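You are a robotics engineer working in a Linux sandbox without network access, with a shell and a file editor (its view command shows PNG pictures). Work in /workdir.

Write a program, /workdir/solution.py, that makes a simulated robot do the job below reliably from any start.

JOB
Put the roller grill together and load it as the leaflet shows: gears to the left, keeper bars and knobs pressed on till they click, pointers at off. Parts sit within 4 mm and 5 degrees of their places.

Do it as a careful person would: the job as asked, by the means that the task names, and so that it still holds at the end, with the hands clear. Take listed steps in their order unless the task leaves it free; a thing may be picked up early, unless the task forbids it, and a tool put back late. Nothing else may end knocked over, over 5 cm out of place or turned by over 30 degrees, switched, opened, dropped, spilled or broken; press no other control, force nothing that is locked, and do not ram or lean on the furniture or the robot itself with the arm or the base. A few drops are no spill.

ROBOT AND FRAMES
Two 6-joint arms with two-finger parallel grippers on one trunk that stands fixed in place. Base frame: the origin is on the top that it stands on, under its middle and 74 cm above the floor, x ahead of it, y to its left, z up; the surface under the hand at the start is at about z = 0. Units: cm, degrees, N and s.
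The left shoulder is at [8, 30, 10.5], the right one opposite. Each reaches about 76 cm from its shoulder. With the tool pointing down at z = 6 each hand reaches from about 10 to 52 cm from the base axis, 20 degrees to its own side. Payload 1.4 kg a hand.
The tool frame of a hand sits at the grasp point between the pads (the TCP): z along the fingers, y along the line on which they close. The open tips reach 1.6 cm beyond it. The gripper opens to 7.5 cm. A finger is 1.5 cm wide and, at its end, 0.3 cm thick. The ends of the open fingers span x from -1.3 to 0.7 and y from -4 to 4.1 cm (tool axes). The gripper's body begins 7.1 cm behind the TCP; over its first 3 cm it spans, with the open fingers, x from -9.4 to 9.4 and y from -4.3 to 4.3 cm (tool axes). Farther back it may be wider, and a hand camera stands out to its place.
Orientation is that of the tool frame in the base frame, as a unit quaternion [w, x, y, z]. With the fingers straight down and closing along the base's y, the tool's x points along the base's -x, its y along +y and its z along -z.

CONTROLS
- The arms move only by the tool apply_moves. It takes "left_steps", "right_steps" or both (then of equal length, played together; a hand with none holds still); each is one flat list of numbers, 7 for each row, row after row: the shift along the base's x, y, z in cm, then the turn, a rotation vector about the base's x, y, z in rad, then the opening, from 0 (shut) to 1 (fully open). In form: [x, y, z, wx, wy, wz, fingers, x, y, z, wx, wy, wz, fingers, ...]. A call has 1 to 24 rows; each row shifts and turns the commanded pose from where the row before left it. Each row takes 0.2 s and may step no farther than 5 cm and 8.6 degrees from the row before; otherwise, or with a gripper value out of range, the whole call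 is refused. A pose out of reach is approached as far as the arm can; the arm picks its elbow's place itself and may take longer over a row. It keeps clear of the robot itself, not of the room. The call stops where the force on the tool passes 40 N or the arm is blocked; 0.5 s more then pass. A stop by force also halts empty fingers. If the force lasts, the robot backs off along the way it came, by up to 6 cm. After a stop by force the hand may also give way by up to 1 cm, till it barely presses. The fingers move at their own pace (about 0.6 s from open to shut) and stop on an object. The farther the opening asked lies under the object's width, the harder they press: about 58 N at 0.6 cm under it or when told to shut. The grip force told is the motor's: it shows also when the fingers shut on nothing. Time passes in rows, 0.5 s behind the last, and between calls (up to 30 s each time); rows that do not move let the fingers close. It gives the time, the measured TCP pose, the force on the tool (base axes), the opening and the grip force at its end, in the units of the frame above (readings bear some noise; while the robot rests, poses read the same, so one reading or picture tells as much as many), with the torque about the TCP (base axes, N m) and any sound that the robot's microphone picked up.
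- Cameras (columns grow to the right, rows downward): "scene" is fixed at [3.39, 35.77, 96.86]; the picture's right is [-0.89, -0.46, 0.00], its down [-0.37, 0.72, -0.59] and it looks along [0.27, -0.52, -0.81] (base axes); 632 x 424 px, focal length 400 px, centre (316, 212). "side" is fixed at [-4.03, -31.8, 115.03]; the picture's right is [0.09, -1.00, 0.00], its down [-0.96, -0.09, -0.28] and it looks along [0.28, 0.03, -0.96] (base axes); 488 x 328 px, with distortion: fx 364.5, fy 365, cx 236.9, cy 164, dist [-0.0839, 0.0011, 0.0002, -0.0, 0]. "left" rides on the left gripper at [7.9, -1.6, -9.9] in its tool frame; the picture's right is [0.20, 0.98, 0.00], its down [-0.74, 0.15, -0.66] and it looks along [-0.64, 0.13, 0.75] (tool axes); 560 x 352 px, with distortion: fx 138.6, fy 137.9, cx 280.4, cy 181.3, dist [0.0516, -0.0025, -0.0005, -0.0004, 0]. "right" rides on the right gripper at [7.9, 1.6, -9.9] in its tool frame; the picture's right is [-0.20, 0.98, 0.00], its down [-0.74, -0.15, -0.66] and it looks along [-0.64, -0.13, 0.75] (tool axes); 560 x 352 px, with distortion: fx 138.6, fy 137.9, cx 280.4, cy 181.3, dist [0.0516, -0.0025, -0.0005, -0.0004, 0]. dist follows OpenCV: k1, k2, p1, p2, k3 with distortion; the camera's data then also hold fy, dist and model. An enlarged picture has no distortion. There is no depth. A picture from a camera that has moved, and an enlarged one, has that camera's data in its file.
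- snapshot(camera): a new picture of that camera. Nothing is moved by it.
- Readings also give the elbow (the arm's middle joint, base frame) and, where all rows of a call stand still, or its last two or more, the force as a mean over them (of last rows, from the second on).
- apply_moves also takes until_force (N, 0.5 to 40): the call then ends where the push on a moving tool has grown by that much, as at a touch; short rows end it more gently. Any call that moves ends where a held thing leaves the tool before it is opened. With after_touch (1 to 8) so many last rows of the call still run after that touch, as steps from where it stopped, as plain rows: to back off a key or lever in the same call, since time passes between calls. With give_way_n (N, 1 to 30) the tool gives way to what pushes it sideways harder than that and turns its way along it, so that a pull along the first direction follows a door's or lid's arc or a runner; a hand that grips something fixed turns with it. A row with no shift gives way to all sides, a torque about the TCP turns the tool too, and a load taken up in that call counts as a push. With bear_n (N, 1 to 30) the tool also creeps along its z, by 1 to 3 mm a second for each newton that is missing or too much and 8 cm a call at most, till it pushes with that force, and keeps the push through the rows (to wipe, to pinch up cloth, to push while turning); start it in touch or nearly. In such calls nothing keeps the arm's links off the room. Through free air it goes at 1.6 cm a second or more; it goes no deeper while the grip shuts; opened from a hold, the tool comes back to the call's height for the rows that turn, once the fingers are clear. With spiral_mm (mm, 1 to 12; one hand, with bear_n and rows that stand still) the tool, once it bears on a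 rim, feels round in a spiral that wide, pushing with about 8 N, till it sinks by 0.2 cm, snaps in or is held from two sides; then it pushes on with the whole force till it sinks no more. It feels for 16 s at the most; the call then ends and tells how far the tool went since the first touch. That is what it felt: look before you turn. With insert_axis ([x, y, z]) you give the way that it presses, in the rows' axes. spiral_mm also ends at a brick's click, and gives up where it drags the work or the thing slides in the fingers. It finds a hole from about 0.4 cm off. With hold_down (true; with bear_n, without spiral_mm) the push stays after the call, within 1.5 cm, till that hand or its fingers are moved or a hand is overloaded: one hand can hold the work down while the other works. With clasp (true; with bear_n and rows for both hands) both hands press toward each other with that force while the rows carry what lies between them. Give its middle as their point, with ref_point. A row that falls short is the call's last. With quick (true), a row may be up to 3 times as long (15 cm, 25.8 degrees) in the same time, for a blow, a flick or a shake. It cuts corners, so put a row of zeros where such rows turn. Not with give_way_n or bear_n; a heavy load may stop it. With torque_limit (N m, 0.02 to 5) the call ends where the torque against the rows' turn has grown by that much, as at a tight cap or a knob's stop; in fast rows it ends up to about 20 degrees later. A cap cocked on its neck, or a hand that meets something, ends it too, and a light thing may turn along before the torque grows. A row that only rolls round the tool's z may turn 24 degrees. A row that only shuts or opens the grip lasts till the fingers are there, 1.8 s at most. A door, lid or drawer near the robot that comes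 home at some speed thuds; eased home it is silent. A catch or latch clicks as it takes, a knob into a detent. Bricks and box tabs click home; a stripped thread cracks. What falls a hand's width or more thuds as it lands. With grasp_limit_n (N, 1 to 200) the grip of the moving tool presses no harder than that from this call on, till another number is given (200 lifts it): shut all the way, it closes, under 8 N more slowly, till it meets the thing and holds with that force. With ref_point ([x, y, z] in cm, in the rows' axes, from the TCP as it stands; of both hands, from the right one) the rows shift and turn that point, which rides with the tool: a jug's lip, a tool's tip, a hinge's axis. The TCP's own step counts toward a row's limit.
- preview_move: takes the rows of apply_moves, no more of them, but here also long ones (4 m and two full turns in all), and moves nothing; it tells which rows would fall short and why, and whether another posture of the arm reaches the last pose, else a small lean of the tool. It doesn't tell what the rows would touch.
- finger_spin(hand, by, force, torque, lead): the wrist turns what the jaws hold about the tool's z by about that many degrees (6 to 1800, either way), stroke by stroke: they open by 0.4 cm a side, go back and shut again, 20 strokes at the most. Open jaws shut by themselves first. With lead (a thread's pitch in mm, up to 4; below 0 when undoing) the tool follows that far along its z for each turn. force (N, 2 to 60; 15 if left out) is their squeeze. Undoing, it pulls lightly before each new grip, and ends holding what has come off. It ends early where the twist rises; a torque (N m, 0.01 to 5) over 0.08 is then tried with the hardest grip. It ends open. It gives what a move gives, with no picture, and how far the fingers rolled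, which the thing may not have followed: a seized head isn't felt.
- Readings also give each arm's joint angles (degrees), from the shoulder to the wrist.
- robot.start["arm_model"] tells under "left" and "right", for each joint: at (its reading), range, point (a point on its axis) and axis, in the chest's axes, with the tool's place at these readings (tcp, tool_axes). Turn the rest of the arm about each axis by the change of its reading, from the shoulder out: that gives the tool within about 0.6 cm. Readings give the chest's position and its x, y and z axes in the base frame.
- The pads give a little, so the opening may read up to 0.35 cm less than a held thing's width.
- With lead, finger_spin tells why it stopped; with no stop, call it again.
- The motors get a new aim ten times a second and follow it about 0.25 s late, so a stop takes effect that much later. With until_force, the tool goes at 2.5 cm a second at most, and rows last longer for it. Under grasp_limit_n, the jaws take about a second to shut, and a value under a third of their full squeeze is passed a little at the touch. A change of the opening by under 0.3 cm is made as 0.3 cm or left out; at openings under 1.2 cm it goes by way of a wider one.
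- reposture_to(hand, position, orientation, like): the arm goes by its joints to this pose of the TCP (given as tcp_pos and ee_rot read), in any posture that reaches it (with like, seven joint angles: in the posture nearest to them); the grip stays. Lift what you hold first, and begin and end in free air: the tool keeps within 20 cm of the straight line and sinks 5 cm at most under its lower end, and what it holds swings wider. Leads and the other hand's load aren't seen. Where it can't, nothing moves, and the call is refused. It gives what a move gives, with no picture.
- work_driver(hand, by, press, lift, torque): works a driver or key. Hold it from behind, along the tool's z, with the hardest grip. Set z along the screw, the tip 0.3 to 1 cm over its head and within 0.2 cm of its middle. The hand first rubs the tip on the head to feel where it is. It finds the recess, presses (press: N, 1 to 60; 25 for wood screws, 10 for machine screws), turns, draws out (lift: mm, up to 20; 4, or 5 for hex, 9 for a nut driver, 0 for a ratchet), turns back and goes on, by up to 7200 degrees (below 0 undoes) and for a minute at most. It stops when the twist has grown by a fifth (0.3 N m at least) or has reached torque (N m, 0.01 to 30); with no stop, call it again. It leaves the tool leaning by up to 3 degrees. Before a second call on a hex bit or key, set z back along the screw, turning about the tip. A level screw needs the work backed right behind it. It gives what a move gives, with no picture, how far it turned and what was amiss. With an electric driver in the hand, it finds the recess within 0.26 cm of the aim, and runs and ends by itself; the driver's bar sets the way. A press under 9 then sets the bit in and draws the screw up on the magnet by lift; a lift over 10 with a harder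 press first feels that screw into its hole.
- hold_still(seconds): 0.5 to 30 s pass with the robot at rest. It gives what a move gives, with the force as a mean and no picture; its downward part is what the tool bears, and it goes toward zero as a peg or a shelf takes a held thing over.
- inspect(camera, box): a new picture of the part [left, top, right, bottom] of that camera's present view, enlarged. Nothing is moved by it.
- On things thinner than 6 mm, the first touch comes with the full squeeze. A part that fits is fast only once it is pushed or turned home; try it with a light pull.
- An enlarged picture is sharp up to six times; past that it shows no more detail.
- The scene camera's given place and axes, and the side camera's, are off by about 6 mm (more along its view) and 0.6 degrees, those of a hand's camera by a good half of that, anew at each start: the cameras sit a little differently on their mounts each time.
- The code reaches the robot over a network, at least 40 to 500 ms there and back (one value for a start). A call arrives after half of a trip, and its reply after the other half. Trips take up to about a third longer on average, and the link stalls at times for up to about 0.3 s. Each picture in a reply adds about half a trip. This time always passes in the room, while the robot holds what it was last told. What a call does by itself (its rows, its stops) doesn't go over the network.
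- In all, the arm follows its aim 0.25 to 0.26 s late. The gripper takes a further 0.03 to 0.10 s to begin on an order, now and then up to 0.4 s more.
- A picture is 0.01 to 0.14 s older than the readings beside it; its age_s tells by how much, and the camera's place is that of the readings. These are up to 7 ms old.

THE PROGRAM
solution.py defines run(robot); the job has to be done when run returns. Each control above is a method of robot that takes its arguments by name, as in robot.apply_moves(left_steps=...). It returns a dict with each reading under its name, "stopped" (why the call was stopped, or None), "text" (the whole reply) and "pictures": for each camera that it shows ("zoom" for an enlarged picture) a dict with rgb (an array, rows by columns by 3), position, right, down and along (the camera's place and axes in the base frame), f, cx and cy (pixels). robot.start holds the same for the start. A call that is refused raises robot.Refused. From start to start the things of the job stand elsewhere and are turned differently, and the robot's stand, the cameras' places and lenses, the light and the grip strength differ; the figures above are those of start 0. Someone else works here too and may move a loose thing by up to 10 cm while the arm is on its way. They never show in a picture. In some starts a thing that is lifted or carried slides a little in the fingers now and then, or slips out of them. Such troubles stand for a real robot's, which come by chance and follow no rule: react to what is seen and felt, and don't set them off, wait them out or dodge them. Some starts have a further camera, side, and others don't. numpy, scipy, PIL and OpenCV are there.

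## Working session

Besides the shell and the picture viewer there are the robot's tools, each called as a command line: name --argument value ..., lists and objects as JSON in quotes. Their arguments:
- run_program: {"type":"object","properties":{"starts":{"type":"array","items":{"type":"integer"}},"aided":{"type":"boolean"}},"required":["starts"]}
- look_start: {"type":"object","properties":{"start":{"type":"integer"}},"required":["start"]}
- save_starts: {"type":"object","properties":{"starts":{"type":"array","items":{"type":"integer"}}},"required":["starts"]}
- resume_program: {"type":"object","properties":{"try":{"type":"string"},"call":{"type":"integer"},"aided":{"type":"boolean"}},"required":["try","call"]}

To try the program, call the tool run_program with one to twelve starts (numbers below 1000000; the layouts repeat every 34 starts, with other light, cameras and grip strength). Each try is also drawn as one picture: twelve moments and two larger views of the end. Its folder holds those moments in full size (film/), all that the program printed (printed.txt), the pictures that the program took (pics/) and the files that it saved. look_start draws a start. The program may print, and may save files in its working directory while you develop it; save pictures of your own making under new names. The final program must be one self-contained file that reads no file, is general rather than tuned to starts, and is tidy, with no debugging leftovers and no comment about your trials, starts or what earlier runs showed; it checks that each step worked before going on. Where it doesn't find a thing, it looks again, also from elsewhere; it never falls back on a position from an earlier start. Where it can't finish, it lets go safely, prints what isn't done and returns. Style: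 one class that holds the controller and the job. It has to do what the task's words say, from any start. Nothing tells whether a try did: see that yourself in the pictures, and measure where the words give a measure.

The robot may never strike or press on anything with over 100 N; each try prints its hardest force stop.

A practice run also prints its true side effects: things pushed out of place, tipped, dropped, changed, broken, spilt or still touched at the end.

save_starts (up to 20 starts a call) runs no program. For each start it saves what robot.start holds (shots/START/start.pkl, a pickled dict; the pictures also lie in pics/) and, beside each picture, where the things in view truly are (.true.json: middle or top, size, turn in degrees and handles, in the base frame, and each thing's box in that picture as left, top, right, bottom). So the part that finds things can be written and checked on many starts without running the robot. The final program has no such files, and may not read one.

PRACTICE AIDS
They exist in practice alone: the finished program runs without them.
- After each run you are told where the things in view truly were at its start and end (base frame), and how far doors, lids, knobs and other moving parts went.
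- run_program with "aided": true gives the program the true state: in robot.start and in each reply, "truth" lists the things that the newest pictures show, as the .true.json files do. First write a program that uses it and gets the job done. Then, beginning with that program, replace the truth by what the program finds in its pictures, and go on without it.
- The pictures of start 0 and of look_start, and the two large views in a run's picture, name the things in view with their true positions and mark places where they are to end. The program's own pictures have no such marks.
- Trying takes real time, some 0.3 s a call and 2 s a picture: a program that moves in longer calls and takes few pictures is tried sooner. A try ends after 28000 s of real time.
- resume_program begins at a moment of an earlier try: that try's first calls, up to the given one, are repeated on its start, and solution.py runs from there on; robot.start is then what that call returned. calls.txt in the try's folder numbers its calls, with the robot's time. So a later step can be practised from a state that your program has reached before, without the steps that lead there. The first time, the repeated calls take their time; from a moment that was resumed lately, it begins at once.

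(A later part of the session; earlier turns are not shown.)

```bash
cd /workdir; cat src/a_head.py src/b_shapes.py
```

```text
"""Puts the roller grill together and loads it: pan, rollers, keeper bars, knobs, bratwursts.

Lengths are in cm, angles in radians, and poses are 4 x 4 matrices (or stacks of them).
The grill's frame has x to its right, y to its back and z up, with the origin under its middle.
"""
import itertools
from types import SimpleNamespace as Record

import cv2
import numpy as np
from scipy import ndimage
from scipy.spatial import ConvexHull
from scipy.spatial.transform import Rotation

# ---------------------------------------------------------------- geometry

X, Y, Z = np.eye(3)
DEGREE = np.pi / 180


def length(vectors):
    return np.linalg.norm(vectors, axis=-1)


def unit(vectors):
    return vectors / np.maximum(length(vectors), 1e-9)[..., None]


def turn(vectors):
    """The rotation matrices of rotation vectors."""
    vectors = np.asarray(vectors, float)
    share = length(vectors)[..., None, None] / np.pi
    cross = vectors[..., [[0, 2, 1], [2, 0, 0], [1, 0, 0]]] * [[0, -1, 1], [1, 0, -1], [-1, 1, 0]]
    return np.eye(3) + np.sinc(share) * cross + np.sinc(share / 2) ** 2 / 2 * (cross @ cross)


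def frame(positions, matrices):
    result = np.zeros(np.broadcast_shapes(np.shape(positions)[:-1], np.shape(matrices)[:-2]) + (4, 4))
    result[..., :3, :3], result[..., :3, 3], result[..., 3, 3] = matrices, positions, 1
    return result


def pose(positions=(0, 0, 0), vectors=(0, 0, 0)):
    return frame(positions, turn(vectors))


def spins(axis, angles):
    return pose(vectors=np.multiply.outer(angles, axis))


def inverse(poses):
    return frame(-(poses[..., None, :3, 3] @ poses[..., :3, :3])[..., 0, :], np.swapaxes(poses[..., :3, :3], -1, -2))


def carry(poses, points):
    moved = np.atleast_2d(points) @ np.swapaxes(poses[..., :3, :3], -1, -2) + poses[..., None, :3, 3]
    return moved if np.ndim(points) > 1 else moved[..., 0, :]


def twist(poses):
    """Position and rotation vector of poses, as six numbers each."""
    return np.concatenate([poses[..., :3, 3], Rotation.from_matrix(poses[..., :3, :3]).as_rotvec()], axis=-1)


def untwist(numbers):
    return pose(numbers[..., :3], numbers[..., 3:])


def heading(poses):
    return np.arctan2(poses[..., 1, 0], poses[..., 0, 0])


def box(xs, ys, zs):
    return np.array(list(itertools.product(xs, ys, zs)), float)


def lathe(profile, axis=2, at=(0, 0, 0), sides=24):
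    """Points of a body of revolution; the profile lists (place along the axis, radius)."""
    angles = (np.arange(sides) + 0.5) * 2 * np.pi / sides
    points = [(radius * np.cos(a), radius * np.sin(a), along) for along, radius in profile for a in angles]
    return np.roll(points, axis + 1, axis=1) + at


def rounded(xs, ys, zs, radius):
    """Points of a box with rounded edges."""
    ball = unit(np.array([d for d in itertools.product((-1, -0.41, 0, 0.41, 1), repeat=3) if max(map(abs, d)) == 1]))
    corners = box(*[(low + radius, high - radius) for low, high in (xs, ys, zs)])
    return (corners[:, None] + radius * ball).reshape(-1, 3)


def make_shape(solids, spacing=0.3):
    """A union of convex solids, each given as (points, tone): its faces and samples along its edges.

    The tone says how the solid's colour differs from what lies around it.
    """
    planes, rows, balls = [], [], []
    for points, tone in solids:
        hull = ConvexHull(points)
        planes.append(np.unique(hull.equations.round(4), axis=0))
        middle = (points.min(0) + points.max(0)) / 2
        balls.append(np.r_[middle, length(points - middle).max()])
        for face, corner in itertools.product(range(len(hull.simplices)), range(3)):
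            other = hull.neighbors[face, corner]
            first, second = hull.equations[[face, other], :3]
            if other < face or first @ second > 0.9995:
                continue
            a, b = points[np.delete(hull.simplices[face], corner)]
            count = int(length(b - a) / spacing) + 1
            rows += [np.hstack([a + (b - a) * (k + 0.5) / count, (b - a) / count, first, second, tone]) for k in range(count)]
    points, steps, first, second, tones = np.split(np.array(rows), 5, axis=1)
    return Record(planes=planes, balls=np.array(balls), points=points, steps=steps, first=first, second=second, tones=tones,
                  corners=box(*zip(points.min(0), points.max(0))))


def hidden(shape, eye, points, grow=-0.03):
    """Which points the shape hides from the eye; all in the shape's frame."""
    rays = points - eye
    centres = shape.balls[:, :3] - eye
    along = np.clip(unit(rays) @ centres.T, 0, length(rays)[:, None])
    passes = length(centres) ** 2 - 2 * along * (unit(rays) @ centres.T) + along ** 2 < (shape.balls[:, 3] + max(grow, 0)) ** 2
    result = np.zeros(len(points), bool)
    for index in np.flatnonzero(passes.any(0)):
        planes, near = shape.planes[index], np.flatnonzero(passes[:, index] & ~result)
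        outside = planes[:, :3] @ eye + planes[:, 3] - grow
        slope = rays[near] @ planes[:, :3].T
        crossing = -outside / np.where(np.abs(slope) < 1e-9, 1e-9, slope)
        enters = np.where(slope <= -1e-9, crossing, 0).max(1, initial=0)
        leaves = np.where(slope > -1e-9, crossing, 1).min(1, initial=1)
        result[near] = enters < leaves
    return result


def block(xs, ys, zs, radius=0.0):
    """A box with a rounded skin of this thickness, as an obstacle: its middle, half sizes and skin."""
    return np.r_[np.mean([xs, ys, zs], axis=1), np.ptp([xs, ys, zs], axis=1) / 2, radius]


def around(blocks):
    """The smallest block that holds all of these."""
    middles, halves = np.array(blocks)[:, :3], np.array(blocks)[:, 3:6] + np.array(blocks)[:, 6:]
    return block(*zip((middles - halves).min(0), (middles + halves).max(0)))


def distance(points, blocks):
    """How far points lie outside the nearest of these blocks; negative inside."""
    result = np.inf
    for item in blocks:
        a, b, c = (np.abs(points[..., k] - item[k]) - item[3 + k] for k in range(3))
        outside = np.sqrt(np.maximum(a, 0) ** 2 + np.maximum(b, 0) ** 2 + np.maximum(c, 0) ** 2)
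        result = np.minimum(result, outside + np.minimum(np.maximum(np.maximum(a, b), c), 0) - item[6])
    return result


def beads(points, radius=0.0):
    """Balls of one radius at these points, which stand for a moving body in clearance checks."""
    return np.c_[points, np.full(len(points), radius)]


# ---------------------------------------------------------------- the things of the job

BRIGHT, DARK, REDDISH, ANY = (0.58, 0.58, 0.58), (-0.58, -0.58, -0.58), (0.9, -0.45, -0.45), (0, 0, 0)
FLOOR, WALL_TOP, PANEL_TOP, SLOT_FLOOR, PITCH, BAY_MIDDLE = 1.2, 10.0, 10.05, 7.36, 3.6, 3.8
WALLS = (-6.5, 14.1)
FULL_WIDTH = 7.5
SHAFTS = ((-11.0, 5.4), (-11.0, -4.2))


def grill_solids():
    solids = [(box((-14.8, 14.8), (-10.5, 10.5), (0.55, FLOOR)), ANY),
              (rounded((-14.8, -7.2), (-10.5, 10.5), (FLOOR, PANEL_TOP), 0.45), REDDISH),
              (box((-5.8, 13.4), (9.85, 10.5), (FLOOR, 4.95)), ANY)]
    for middle in WALLS:
        xs = (middle - 0.69, middle + 0.69)
        solids.append((box(xs, (-10.5, 10.5), (FLOOR, SLOT_FLOOR)), ANY))
        for k in range(-3, 3):
            foot = np.clip((k * PITCH + 0.45, (k + 1) * PITCH - 0.45), -10.3, 10.3)
            outer = np.abs(foot) > 10
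            foot = np.where(outer, np.sign(foot) * 10.5, foot)
            top = np.where(outer, foot, foot + (0.28, -0.28))
            solids.append((np.vstack([box(xs, foot, (SLOT_FLOOR, WALL_TOP - 0.38)), box(xs, top, (WALL_TOP,))]), ANY))
        solids += [(lathe([(WALL_TOP, 0.3), (10.67, 0.3), (10.92, 0.18)], at=(middle, y, 0), sides=16), ANY) for y in (-9.3, 9.3)]
    for x, y in SHAFTS:
        solids.append((lathe([(PANEL_TOP, 0.28), (11.08, 0.28)], at=(x, y, 0), sides=16), np.negative(REDDISH)))
        tick = box((1.88, 2.37), (-0.06, 0.06), (-0.001, 0.001))
        solids += [(carry(pose((x, y, PANEL_TOP), -Z * (k + 2) * np.pi / 4), tick), (0, 0.7, 0.7)) for k in range(7)]
    return solids


def pan_solids():
    walls = [box((-8.7, 8.7), (y - 0.05, y + 0.05), (-1.1, 0.77)) for y in (-8.52, 10.35)]
    walls += [box((x - 0.05, x + 0.05), (-8.1, 9.95), (-1.1, 0.77)) for x in (-9.1, 9.1)]
    return [(wall, ANY) for wall in walls] + [(rounded((-2.2, 2.2), (-10.4, -8.6), (-1.15, 1.22), 0.3), DARK)]


def roller_solids():
    return [(lathe([(-8.6, 1.31), (9.15, 1.31), (9.3, 1.16)], 0), ANY), (lathe([(-9.3, 1.52), (-8.6, 1.52)], 0), DARK),
            (lathe([(-10.8, 0.34), (-9.3, 0.34)], 0, sides=16), ANY), (lathe([(9.3, 0.34), (10.8, 0.34)], 0, sides=16), ANY)]


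def keeper_solids():
    holes = [lathe([(z - 0.001, 0.44), (z + 0.001, 0.44)], at=(0, y, 0), sides=16) for y in (-9.3, 9.3) for z in (-0.69, 0.69)]
    return [(points, DARK) for points in [box((-0.8, 0.8), (-10.5, 10.5), (-0.69, 0.69))] + holes]


def knob_solids():
    return [(lathe([(-1, 1.57), (0, 1.57), (0.78, 1.53), (0.92, 1.47), (0.98, 1.33)]), DARK),
            (box((-0.125, 0.125), (-1.36, -0.17), (0.98, 0.99)), BRIGHT),
            (box((-0.125, 0.125), (-1.62, -1.4), (-0.84, 0.76)), BRIGHT)]


def bratwurst_solids():
    caps = [(end * (5.6 + 1.1 * np.sin(a)), 1.07 * np.cos(a)) for end in (-1, 1) for a in np.radians([0, 20, 40, 60, 80])]
    return [(lathe(caps, 0), REDDISH)]


def leaflet_solids():
    return [(carry(spins(X, -30 * DEGREE), box((-21.2, 21.2), (0, 0.1), (0, 30))), BRIGHT)]


def finger_solids(width):
    """The two blades of a gripper that is open by this width, in its tool frame."""
    tip = box((-0.8, 0.7), (0.03, 0.28), (1.45,))
    neck = box((-2.4, 0.7), (0.04, 0.54), (-0.6,))
    root = box((-6.5, 0.7), (0.36, 2.46), (-5.35,))
    return [((np.vstack(piece) + Y * width / 2) * (1, side, 1), DARK) for side in (-1, 1) for piece in ((tip, neck), (neck, root))]


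def gripper_solids(width):
    body = [box((-9.4, 0.8), (-width / 2 - 2.7, width / 2 + 2.7), (-7.3, -5.35)), box((-9.4, 0.4), (-5.2, 5.2), (-10, -7.3)),
            lathe([(-22, 3), (-10, 3)], at=(-4.4, 0, 0), sides=8)]
    return finger_solids(width) + [(points, DARK) for points in body]


def along(axis, half, count):
    return np.linspace(-half, half, count)[:, None] * axis


def make_grasps(yaws, pitches, offsets, sink, centre=(0, 0, 0)):
    """Tool poses in a thing's frame, and what each costs.

    The fingers close along y turned by a yaw and lean about that line by a pitch. Their tips reach sink below
    the centre. The offsets, each with its cost, move the grasp towards the hand camera's side.
    """
    poses, costs = [], []
    for yaw, pitch, (offset, cost) in itertools.product(np.radians(yaws), np.radians(pitches), offsets):
        tips = carry(spins(Y, np.pi - pitch), [(-0.8, 0, 1.5), (0.7, 0, 1.5), (-0.05, 0, 1.5)])
        shift = (-offset - tips[2, 0] / 2, 0, -sink - tips[:, 2].min())
        poses.append(pose(centre, yaw * Z) @ pose(shift, (np.pi - pitch) * Y))
        costs.append(cost + (pitch / 0.7) ** 2)
    return Record(poses=np.array(poses), costs=np.array(costs))


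def make_kind(name, solids, spacing, blocks, **more):
    usual = dict(round=False, flips=spins(Z, [0]), squeeze=200, play=1.0, drop=0.0, clicks=[])
    return Record(name=name, shape=make_shape(solids, spacing), blocks=blocks, **{**usual, **more})


PITCHES = (-30, -20, -10, 0, 8, 16, 24, 32, 39, 45)
GRILL = make_kind(
    "grill", grill_solids(), 0.4,
    [block((-14.8, 14.8), (-10.5, 10.5), (0, FLOOR)), block((-14.8, -5.8), (-10.5, 10.5), (0, WALL_TOP)),
     block((13.4, 14.8), (-10.5, 10.5), (0, WALL_TOP)), block((-5.8, 13.4), (9.85, 10.5), (0, 5)),
     *[block((x, x), (y, y), (WALL_TOP, 10.8), 0.3) for x, y in (*SHAFTS, *itertools.product(WALLS, (-9.3, 9.3)))]])
LEAFLET = make_kind(
    "leaflet", leaflet_solids(), 1.0,
    [block((-21.2, 21.2), (y, 18), (0, (y + 1.5) * 1.73)) for y in np.arange(0, 15, 1.5)])
PAN = make_kind(
    "drip pan", pan_solids(), 0.4,
    [block((-9.15, 9.15), (-6, 10.4), (-1.2, 0.8)), block((-9.15, 9.15), (-8.6, -6), (-1.2, -1.1))],
    balls=beads(np.vstack([box(np.linspace(-8.2, 8.2, 5), np.linspace(-7.6, 9.4, 5), [-0.2]), [(0, -9.5, 0)]]), 0.95),
    grasps=make_grasps((0, 180), (-10, -5, 0, 5, 10, 20, 30, 40), [(0, 0), (1.2, 0.2), (-1.2, 0.2)], 0.6, (0, -9.43, 0)),
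    width=1.93, play=1.6, height=1.2, entry=8.8, seats=pose([(BAY_MIDDLE, -0.9, FLOOR + 1.2)]))
ROLLER = make_kind(
    "roller", roller_solids(), 0.3,
    [block((-8.2, 8.4), (0, 0), (0, 0), 1.31)],
    balls=np.vstack([beads(along(X, 7.9, 9), 1.31), beads(along(X, 10.5, 2), 0.35)]),
    grasps=make_grasps((0, 180), PITCHES, [(2, 0), (3.5, 0.6), (0, 1.5)], 0.85),
    width=2.62, play=0.6, height=1.4, entry=3.85, round=True, seats=pose([(BAY_MIDDLE, k * PITCH, 7.7) for k in (2, 1, 0, -1, -2)]))
KEEPER = make_kind(
    "keeper bar", keeper_solids(), 0.3,
    [block((-0.8, 0.8), (-10.5, 10.5), (-0.7, 0.7))],
    balls=beads(along(Y, 9.9, 13), 0.7),
    grasps=make_grasps((90, -90), PITCHES, [(2, 0), (4, 0.8), (0, 1.5)], 0.35),
    width=1.6, height=0.7, entry=0.95, flips=spins(Z, [0, np.pi]), clicks=[(0, -8, 0.7), (0, 8, 0.7)],
    seats=pose([(x, 0, WALL_TOP + 0.7) for x in WALLS]))
KNOB = make_kind(
    "knob", knob_solids(), 0.15,
    [block((0, 0), (0, 0), (-0.6, -0.4), 1.57)],
    balls=beads(box((-0.4, 0.4), (-0.4, 0.4), [0]), 1.0),
    grasps=make_grasps(range(0, 360, 15), PITCHES[2:], [(0, 0)], 0.5),
    width=3.14, height=1.0, entry=1.1, clicks=[(0, 0, 1)], seats=pose([(x, y, PANEL_TOP + 1) for x, y in SHAFTS]))
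BRATWURST = make_kind(
    "bratwurst", bratwurst_solids(), 0.3,
    [block((-5.6, 5.6), (0, 0), (0, 0), 1.1)],
    balls=beads(along(X, 5.6, 7), 1.1),
    grasps=make_grasps((0, 180), PITCHES, [(0, 0), (1.5, 0.8), (3, 4)], 0.55),
    width=2.2, play=0.8, height=1.1, entry=0.5, drop=0.4, round=True, squeeze=4, flips=spins(Z, [0, np.pi]),
    seats=pose([(BAY_MIDDLE, k * PITCH, 9.3) for k in (1.5, 0.5, -0.5, -1.5)]))
PARTS = [PAN, ROLLER, KEEPER, KNOB, BRATWURST]
FINGERS = make_shape(finger_solids(FULL_WIDTH))
ROOM = [block((75, 99), (-200, 200), (0, 200)), block((-3, -3), (0, 0), (0, 60), 6)]


def levelled(kind, place):
    """The pose with a round thing's idle turn about its own axis taken out."""
    side = unit(np.cross(Z, place[:3, 0]))
    return frame(place[:3, 3], np.c_[place[:3, 0], side, np.cross(place[:3, 0], side)]) if kind.round else place


def alike(kind):
    """The turns that leave a thing looking the same."""
    return (kind.flips[:, None] @ spins(X, np.radians(range(-60, 61, 10) if kind.round else [0]))).reshape(-1, 4, 4)
```

```bash
cd /workdir; cat src/c_vision.py src/d_arm.py src/e_move.py
```

```text
# ---------------------------------------------------------------- fitting shapes to pictures


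def camera_pose(picture):
    axes = np.transpose([picture["right"], picture["down"], picture["along"]])
    return frame(picture["position"], Rotation.from_matrix(axes).as_matrix())


def make_view(picture, eye):
    """An undistorted picture that was taken from the pose eye."""
    return Record(eye=eye, f=picture["f"], centre=np.array([picture["cx"], picture["cy"]]) - 0.5,
                  colours=picture["rgb"].astype(np.float32) + 25, screens=[])


def project(view, points):
    """The pixels of points in the camera's frame."""
    return view.centre + view.f * points[..., :2] / np.maximum(points[..., 2:], 1e-3)


def sample(image, pixels):
    pixels = pixels.astype(np.float32)
    return cv2.remap(image, pixels[..., 0], pixels[..., 1], cv2.INTER_LINEAR, borderMode=cv2.BORDER_REPLICATE)


def spread(shift, tilt, rise=None, swing=None):
    """The covariance of a pose with these standard deviations; along and about z they may differ."""
    return np.diag([shift, shift, shift if rise is None else rise, tilt, tilt, tilt if swing is None else swing]) ** 2


def spread_from(source, doubt):
    """The covariance that a doubt about the frame source amounts to in its parent frame."""
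    lever = np.cross(np.eye(3), source[:3, 3]) @ source[:3, :3]
    passing = np.block([[source[:3, :3], lever], [np.zeros((3, 3)), source[:3, :3]]])
    return passing @ doubt @ passing.T


def in_sight(view, points, screens):
    """Which of these points lie in the picture and behind none of the screens (shape, pose, growth)."""
    local = carry(inverse(view.eye), points)
    pixels = project(view, local)
    result = (local[:, 2] > 1.5) & (pixels > 3).all(1) & (pixels < np.subtract(view.colours.shape[1::-1], 4)).all(1)
    for shape, place, grow in screens:
        back = inverse(place)
        result[result] = ~hidden(shape, carry(back, view.eye[:3, 3]), carry(back, points[result]), grow)
    return result


def outline(view, shape, place, screens, most):
    """Up to so many of the shape's edge samples that show in the view, with the share of them that does."""
    rays = carry(inverse(place), view.eye[:3, 3]) - shape.points
    first, second = (rays * shape.first).sum(1) > 0, (rays * shape.second).sum(1) > 0
    rim = first != second
    chosen = np.flatnonzero(rim | (first & second & ((shape.first * shape.second).sum(1) < 0.75)))
    stride = len(chosen) // most + 1
    chosen = chosen[::stride]
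    chosen = chosen[~hidden(shape, carry(inverse(place), view.eye[:3, 3]), shape.points[chosen])]
    shown = in_sight(view, carry(place, shape.points[chosen]), screens)
    chosen = chosen[shown]
    return Record(points=shape.points[chosen], steps=shape.steps[chosen] * stride, share=shown.sum() / max(len(shown), 1),
                  outward=shape.first[chosen] + shape.second[chosen], tones=shape.tones[chosen] * rim[chosen, None])


def find_edges(view, line, place, blur):
    """The picture's edges across each sample of an outline, and how a small move of the shape shifts the samples."""
    local = inverse(view.eye) @ place
    points = carry(local, line.points)
    pixels = project(view, points)
    along = 10 * (project(view, carry(local, line.points + line.steps / 10)) - pixels)
    across = unit(along) @ [[0, 1], [-1, 0]]
    across[((project(view, carry(local, line.points + line.outward / 50)) - pixels) * across).sum(1) < 0] *= -1
    stride = max(1, blur / 3)
    offsets = stride * np.arange(-int(3 * blur / stride) - 3, int(3 * blur / stride) + 4)
    image = cv2.GaussianBlur(view.colours, (0, 0), 0.7 * stride)
    aside = unit(along) * np.clip(length(along) / 3, 0.5, 2.5)[:, None]
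    profiles = sum(sample(image, (pixels + k * aside)[:, None] + across[:, None] * offsets[:, None]) for k in (-1, 0, 1))
    change = (profiles[:, :-2] - profiles[:, 2:]) / ndimage.uniform_filter1d(profiles.mean(2), 7, axis=1)[:, 1:-1, None]
    strength = np.where(line.tones.any(1)[:, None], np.maximum((change * line.tones[:, None]).sum(2), 0), length(change))
    before, here, after = strength[:, :-2], strength[:, 1:-1], strength[:, 2:]
    peaks = (here > before) & (here >= after)
    pull = (view.f / points[:, 2:] * np.c_[across, -(across * points[:, :2]).sum(1) / points[:, 2]]) @ local[:3, :3]
    return Record(offsets=offsets[2:-2] + peaks * stride / 2 * (before - after) / np.minimum(before - 2 * here + after, -1e-9),
                  weights=peaks * here ** 2 / (here ** 2 + 0.08 ** 2) * (0.3 + 0.7 * here / (here.max(1, keepdims=True) + 1e-9)),
                  sizes=np.minimum(length(along) / 4 / stride, 1), slopes=np.c_[pull, np.cross(line.points, pull)])


def fit(view, shape, guess, doubt, screens=(), start=None):
    """Moves a shape from a guessed pose, which has this covariance, until its outline lies on the picture's edges.

    The score is the share of the visible outline that has found an edge.
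    """
    place, prior = guess if start is None else start, np.linalg.inv(doubt)
    lever = length(shape.corners).max() / 2
    slack = np.sqrt(np.diag(doubt)[:3].max() + lever ** 2 * np.diag(doubt)[3:].max())
    blur = np.clip(view.f * slack / length(guess[:3, 3] - view.eye[:3, 3]), 2, 20)
    blurs = np.geomspace(blur, 1, int(2 * np.log(blur)) + 2)
    for count, blur in enumerate(blurs):
        if count == 0 or count == len(blurs) - 2:
            line = outline(view, shape, place, [*view.screens, *screens], 400 if blur > 2 else 1500)
        if len(line.points) < 10:
            return Record(pose=guess, doubt=doubt, score=0.0, share=0.0)
        edges = find_edges(view, line, place, blur)
        strayed, step = twist(inverse(guess) @ place), np.zeros(6)
        for _ in range(6):
            near = edges.weights * np.exp(-0.5 * ((edges.offsets - (edges.slopes @ step)[:, None]) / blur) ** 2)
            found = near.sum(1) / (near.sum(1) + 0.15)
            trusted = edges.slopes.T * found * edges.sizes / (2 * blur) ** 2
            knowledge = trusted @ edges.slopes + prior
            step = np.linalg.solve(knowledge, trusted @ ((near * edges.offsets).sum(1) / (near.sum(1) + 1e-9)) - prior @ strayed)
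        place = place @ untwist(step)
    return Record(pose=place, doubt=np.linalg.inv(knowledge), score=np.average(found, weights=edges.sizes), share=line.share)


# ---------------------------------------------------------------- the arms

JOINTS = [0, 1, 3, 4, 5, 6]
STRAIGHT_AHEAD = np.array([0, 0, 90, 0, 90, 0]) * DEGREE
FRICTION = np.array([0.45, 1.3, 1.0, 1.2, 1.2, 0.9]) * DEGREE
FINGER_BEADS = 48
ARM_DOUBT = spread(0.07, 0.003)


def make_arm(start, name):
    """An arm's model, with its angles counted from the posture that holds the hand straight ahead."""
    model = start["arm_model"][name]
    chest = frame(start["chest position"], np.transpose(start["chest axes"]))
    tool = chest @ frame(model["tcp"], Rotation.from_matrix(np.transpose(model["tool_axes"])).as_matrix())
    arm = Record(name=name, points=carry(chest, model["point"])[JOINTS], tool=np.eye(4),
                 axes=unit(np.array(model["axis"])[JOINTS] @ chest[:3, :3].T))
    moves = links(arm, STRAIGHT_AHEAD - np.radians(model["at"])[JOINTS])
    arm.points = np.array([carry(move, point) for move, point in zip(moves, arm.points)])
    arm.signs = np.sign([(move[:3, :3] @ axis).sum() for move, axis in zip(moves, arm.axes)])
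    arm.axes = np.array([Z, Y, Y, Y, Z, X])
    arm.tool = moves[5] @ tool
    arm.wrist = np.r_[arm.points[4, :2], arm.points[5, 2]]
    arm.limits = np.sort((np.radians(model["range"])[JOINTS] - STRAIGHT_AHEAD[:, None]) * arm.signs[:, None]).T
    arm.limits[0, 2] = -62 * DEGREE
    arm.mount = arm.given_mount = inverse(tool) @ camera_pose(start["pictures"][name])
    arm.offsets = np.zeros(6)
    arm.lags = np.array([-FRICTION, FRICTION])
    arm.opening, arm.load = FULL_WIDTH, None
    return arm


def links(arm, angles):
    """How each of the six links has moved at these joint angles."""
    turns = turn(angles[..., None] * arm.axes)
    hinges = frame(arm.points - (turns @ arm.points[..., None])[..., 0], turns)
    return list(itertools.accumulate(np.moveaxis(hinges, -3, 0), np.matmul))


def tool_at(arm, angles):
    return links(arm, angles)[5] @ arm.tool


def angles_for(arm, tools):
    """The joint angles for tool poses, and how far they keep from the joints' ends (negative: out of reach)."""
    moves = tools @ inverse(arm.tool)
    wrist = carry(moves, arm.wrist) - arm.points[0]
    swing = np.arctan2(wrist[..., 1], wrist[..., 0])
    rest = turn(-swing[..., None] * Z) @ moves[..., :3, :3]
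    pitch = np.arctan2(-rest[..., 2, 0], rest[..., 0, 0])
    shoulder, upper, fore, hand = np.diff(np.vstack([arm.points[:4], arm.wrist]), axis=0) @ (1, 0, -1j)
    span = length(wrist[..., :2]) - 1j * wrist[..., 2] - shoulder - hand * np.exp(1j * pitch)
    cosine = (abs(span) ** 2 - abs(upper) ** 2 - abs(fore) ** 2) / (2 * abs(upper * fore))
    elbow = np.arccos(np.clip(cosine, -1, 1)) - np.angle(fore / upper)
    lean = np.angle(span / (upper + fore * np.exp(1j * elbow)))
    angles = np.stack([swing, lean, elbow, pitch - lean - elbow, np.arcsin(np.clip(rest[..., 1, 0], -1, 1)),
                       np.arctan2(-rest[..., 1, 2], rest[..., 1, 1])], axis=-1)
    return angles, room(arm, angles)


def room(arm, angles):
    readings = angles - arm.offsets
    return np.minimum(readings - arm.limits[0], arm.limits[1] - readings).min(-1)


def hand_beads(arm, width):
    """The fingers, the gripper's body and its camera as balls in the tool frame."""
    levels = [(1.45, -0.8, 0.28, 3), (0.8, -1.3, 0.36, 3), (0.1, -1.85, 0.45, 3), (-0.6, -2.4, 0.54, 3),
              (-1.7, -3.35, 1.0, 4), (-2.9, -4.4, 1.47, 4), (-4.1, -5.4, 1.95, 4)]
    blade = np.vstack([box(np.linspace(back, 0.7, count), [width / 2 + thick], [z]) for z, back, thick, count in levels])
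    body = [box(np.linspace(-8.2, -0.4, 4), np.linspace(-half, half, 4), [z]) for half, z in ((width / 2 + 1.5, -6.5), (4, -8.6))]
    camera = [arm.mount[:3, 3], arm.mount[:3, 3] * (0.6, 0.6, 1.15), arm.mount[:3, 3] * (0.2, 0.3, 1.3)]
    return np.vstack([beads(blade), beads(blade * (1, -1, 1)), beads(np.vstack(body), 1.3), beads(camera, 1.9),
                      beads([(-4.4, 0, -13)], 3.6)])


def link_beads(arm, moves):
    """Upper arm, forearm and wrist as balls, for links that have moved like this."""
    upper, fore = np.linspace(*arm.points[1:3], 6)[1:], np.linspace(*arm.points[2:4], 6)[1:]
    return np.concatenate([carry(moves[1], upper), carry(moves[2], fore), carry(moves[3], [arm.wrist, arm.wrist + 4 * Z])], axis=-2), 4.5


def arm_blocks(arm):
    """An arm as an obstacle: its foot, its upper arm and the rest, each as (link, blocks)."""
    foot, shoulder, elbow, wrist = arm.points[:4]
    return [(0, [block(*np.transpose([foot - 6 * Z, foot + 4 * Z]), 5)]), (1, [block(*np.transpose([shoulder, elbow]), 4.2)]),
            (2, [block(*np.transpose([elbow, wrist]), 4.5)]),
            (5, [block(*np.transpose([arm.wrist + (0, -5, -12), arm.wrist + (17, 5, 4)]), 2)])]


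def eased(rows):
    """Shares of a way that begin and end gently, where the longest step is about 1 / rows of it."""
    count = int(1.5 * rows) + 2
    return (1 - np.cos(np.arange(1, count + 1) * np.pi / count)) / 2


# ---------------------------------------------------------------- the controller and the job


Stuck = TimeoutError
LIFT = 3.5
RELAY_COST = 5


class GrillBuilder:
    """Moves the arms, keeps track of what the hand cameras have seen, and does the job."""

    def __init__(self, robot):
        self.robot = robot
        self.random = np.random.default_rng(0)
        self.arms = [make_arm(robot.start, name) for name in ("left", "right")]
        self.things = []
        self.clutter = [block((2, 10), (y - 10, y + 10), (0, 2)) for y in (-30, 30)]
        self.unseen = [block((17, 75), (-200, 200), (0, 11.5)), block((47, 75), (-200, 200), (0, 18)), block((55, 75), (-200, 200), (0, 28))]
        self.note(robot.start)
        for arm in self.arms:
            arm.aim = arm.angles.copy()

    # ------------------------------------------------------------ moving

    def note(self, reply):
        self.reply = reply
        for arm in self.arms:
            arm.readings = arm.signs * (np.radians(reply[f"{arm.name}_joint angles"])[JOINTS] - STRAIGHT_AHEAD)
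            arm.angles = arm.readings + arm.offsets
            arm.hand = tool_at(arm, arm.angles)
            arm.width = reply[f"{arm.name}_width"]
            if arm.load:
                arm.load.pose = arm.hand @ arm.load.grip

    def send(self, arm, aims, **options):
        """Commands these joint readings one after the other; false if the robot stopped on the way."""
        rows = []
        for aim in aims:
            first, last = tool_at(arm, np.array([arm.aim, aim]))
            count = int(max(length(last[:3, 3] - first[:3, 3]) / 4.5, length(twist(inverse(first) @ last)[3:]) / 0.14)) + 1
            tools = tool_at(arm, np.linspace(arm.aim, aim, count + 1))
            rows += list(np.c_[np.diff(tools[:, :3, 3], axis=0), twist(tools[1:] @ inverse(tools[:-1]))[:, 3:]])
            arm.aim = aim
        steps = np.c_[rows, np.full(len(rows), arm.opening / FULL_WIDTH)]
        for part in np.array_split(steps, (len(steps) + 23) // 24):
            self.note(self.robot.apply_moves(**{f"{arm.name}_steps": part.ravel().tolist()}, **options))
            if self.reply["stopped"]:
                arm.aim = arm.readings
                return False
        return True

    def drive(self, arm, path):
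        """Leads the joints through these angles, aiming past each by the lag that its friction causes."""
        aims, reached, ways = [arm.aim], arm.angles, np.zeros(6)
        for angles in path:
            moving = np.abs(angles - reached) > 0.07 * DEGREE
            ways = np.where(moving, np.sign(angles - reached), ways)
            reached = np.where(moving, angles, reached)
            aims.append(np.where(moving, angles - arm.offsets + np.where(ways > 0, arm.lags[1], arm.lags[0]), aims[-1]))
        if not self.send(arm, aims[1:]):
            return False
        for lags, way in zip(arm.lags, (-1, 1)):
            seen = way * np.clip(way * (arm.aim - arm.readings), -0.5 * FRICTION, 3 * FRICTION)
            lags += 0.8 * (ways == way) * (seen - lags)
        return True

    def miss(self, arm, angles):
        """How far the hand is from where these angles would put it."""
        error = twist(inverse(arm.hand) @ tool_at(arm, angles))
        return length(error * (1, 1, 1, 8, 8, 8))

    def settle(self, arm, angles, tolerance, tries=5):
        for _ in range(tries):
            if self.miss(arm, angles) < tolerance or not self.drive(arm, [angles]):
                break
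        return self.miss(arm, angles) < 2 * tolerance

    def slide(self, arm, tool, pace=1.0):
        """Moves the hand straight to a pose, by at most pace cm in a row; false if it is out of reach."""
        way = twist(inverse(arm.hand) @ tool)
        shares = eased(length(way * (1, 1, 1, 15, 15, 15)) / pace)
        path, spare = angles_for(arm, arm.hand @ untwist(shares[:, None] * way))
        return spare.min() > -2 * DEGREE and self.drive(arm, path)

    def set_fingers(self, arm, opening, force=200):
        arm.opening = np.clip(opening, 0, FULL_WIDTH)
        self.send(arm, [arm.aim], grasp_limit_n=force)

    def clearance(self, arm, angles, opening, load=None, grip=None, ignored=()):
        """For stacked joint angles: where the beads of hand, load and arm are, and how far from any obstacle."""
        moves = links(arm, angles)
        tools = moves[5] @ arm.tool
        balls = hand_beads(arm, opening)
        points, radii = carry(tools, balls[:, :3]), balls[:, 3]
        if load:
            points = np.concatenate([points, carry(tools @ grip, load.kind.balls[:, :3])], axis=-2)
            radii = np.r_[radii, load.kind.balls[:, 3]]
        own = np.min([distance(carry(inverse(moves[link]), points), blocks) for link, blocks in arm_blocks(arm)[:2]], axis=0)
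        limbs, radius = link_beads(arm, moves)
        points = np.concatenate([points, limbs], axis=-2)
        gaps = points[..., 2].copy()
        gaps[..., :len(radii)] = np.minimum(gaps[..., :len(radii)], own)
        other = self.arms[arm is self.arms[0]]
        obstacles = [(np.eye(4), ROOM + self.unseen)]
        obstacles += [(links(other, other.angles)[link], blocks) for link, blocks in arm_blocks(other)]
        obstacles += [(thing.pose, thing.kind.blocks) for thing in self.things if not any(thing is item for item in (load, *ignored))]
        for place, blocks in obstacles:
            local = carry(inverse(place), points.reshape(-1, 3)).reshape(points.shape)
            near = distance(local, [around(blocks)]) < 8
            gaps[near] = np.minimum(gaps[near], distance(local[near], blocks))
        return points, gaps - np.r_[radii, np.full(limbs.shape[-2], radius)]

    def route(self, arm, goal, margin):
        """A curve of joint angles to the goal that keeps off all obstacles, or None."""
        shares = np.r_[0, eased(22)]
        weights = np.c_[(1 - shares) ** 3, 3 * shares * (1 - shares) ** 2, 3 * shares ** 2 * (1 - shares), shares ** 3]
        for scatter in (0, 0.1, 0.2, 0.3, 0.3, 0.45, 0.45, 0.6, 0.6, 0.9, 0.9, 1.2, 1.2):
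            knots = np.tile(np.linspace(arm.angles, goal, 4), (20 if scatter else 1, 1, 1))
            knots[:, 1:3] += scatter * self.random.normal((0, -0.7, -0.2, 0.3, 0, 0), (0.4, 0.6, 0.6, 0.7, 0.4, 0.6), (len(knots), 2, 6))
            knots[:, 1:3] = np.clip(knots[:, 1:3], *(arm.limits + arm.offsets))
            curves = weights @ knots
            points, gaps = self.clearance(arm, curves, arm.opening, arm.load, arm.load and arm.load.grip)
            leaving, nearing = (gaps[:, [end]] - 0.3 + 0.25 * length(points - points[:, [end]]) for end in (0, -1))
            clear = (gaps > np.minimum(margin, np.minimum(leaving, nearing))).all((1, 2))
            if clear.any():
                return min(zip(length(np.diff(points, axis=1)).sum((1, 2))[clear], curves[clear]), key=lambda item: item[0])[1]
        return None

    def travel(self, arm, goal, margin=2.5):
        """Takes the arm to these joint angles by a free way; false if there is none or it is stopped."""
        curve = self.route(arm, goal, margin)
        if curve is None:
            return False
        tools = tool_at(arm, curve)
        steps = twist(inverse(tools[:-1]) @ tools[1:])
        rows = np.r_[0, np.cumsum(np.maximum(length(steps[:, :3]) / 4, length(steps[:, 3:]) / 0.125) + 1e-6)]
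        legs = int(rows[-1] / 14) + 1
        for leg in range(legs):
            marks = (leg + eased(rows[-1] / legs)) * rows[-1] / legs
            if not self.drive(arm, np.transpose([np.interp(marks, rows, angles) for angles in curve.T])):
                return False
        return self.settle(arm, goal, 0.8, 2)

    def park(self, arm):
        """Folds an arm up, turned away from the other one."""
        return self.travel(arm, np.array([np.sign(arm.points[0, 1]) * 35, -15, 5, 65, 0, 0]) * DEGREE)
```

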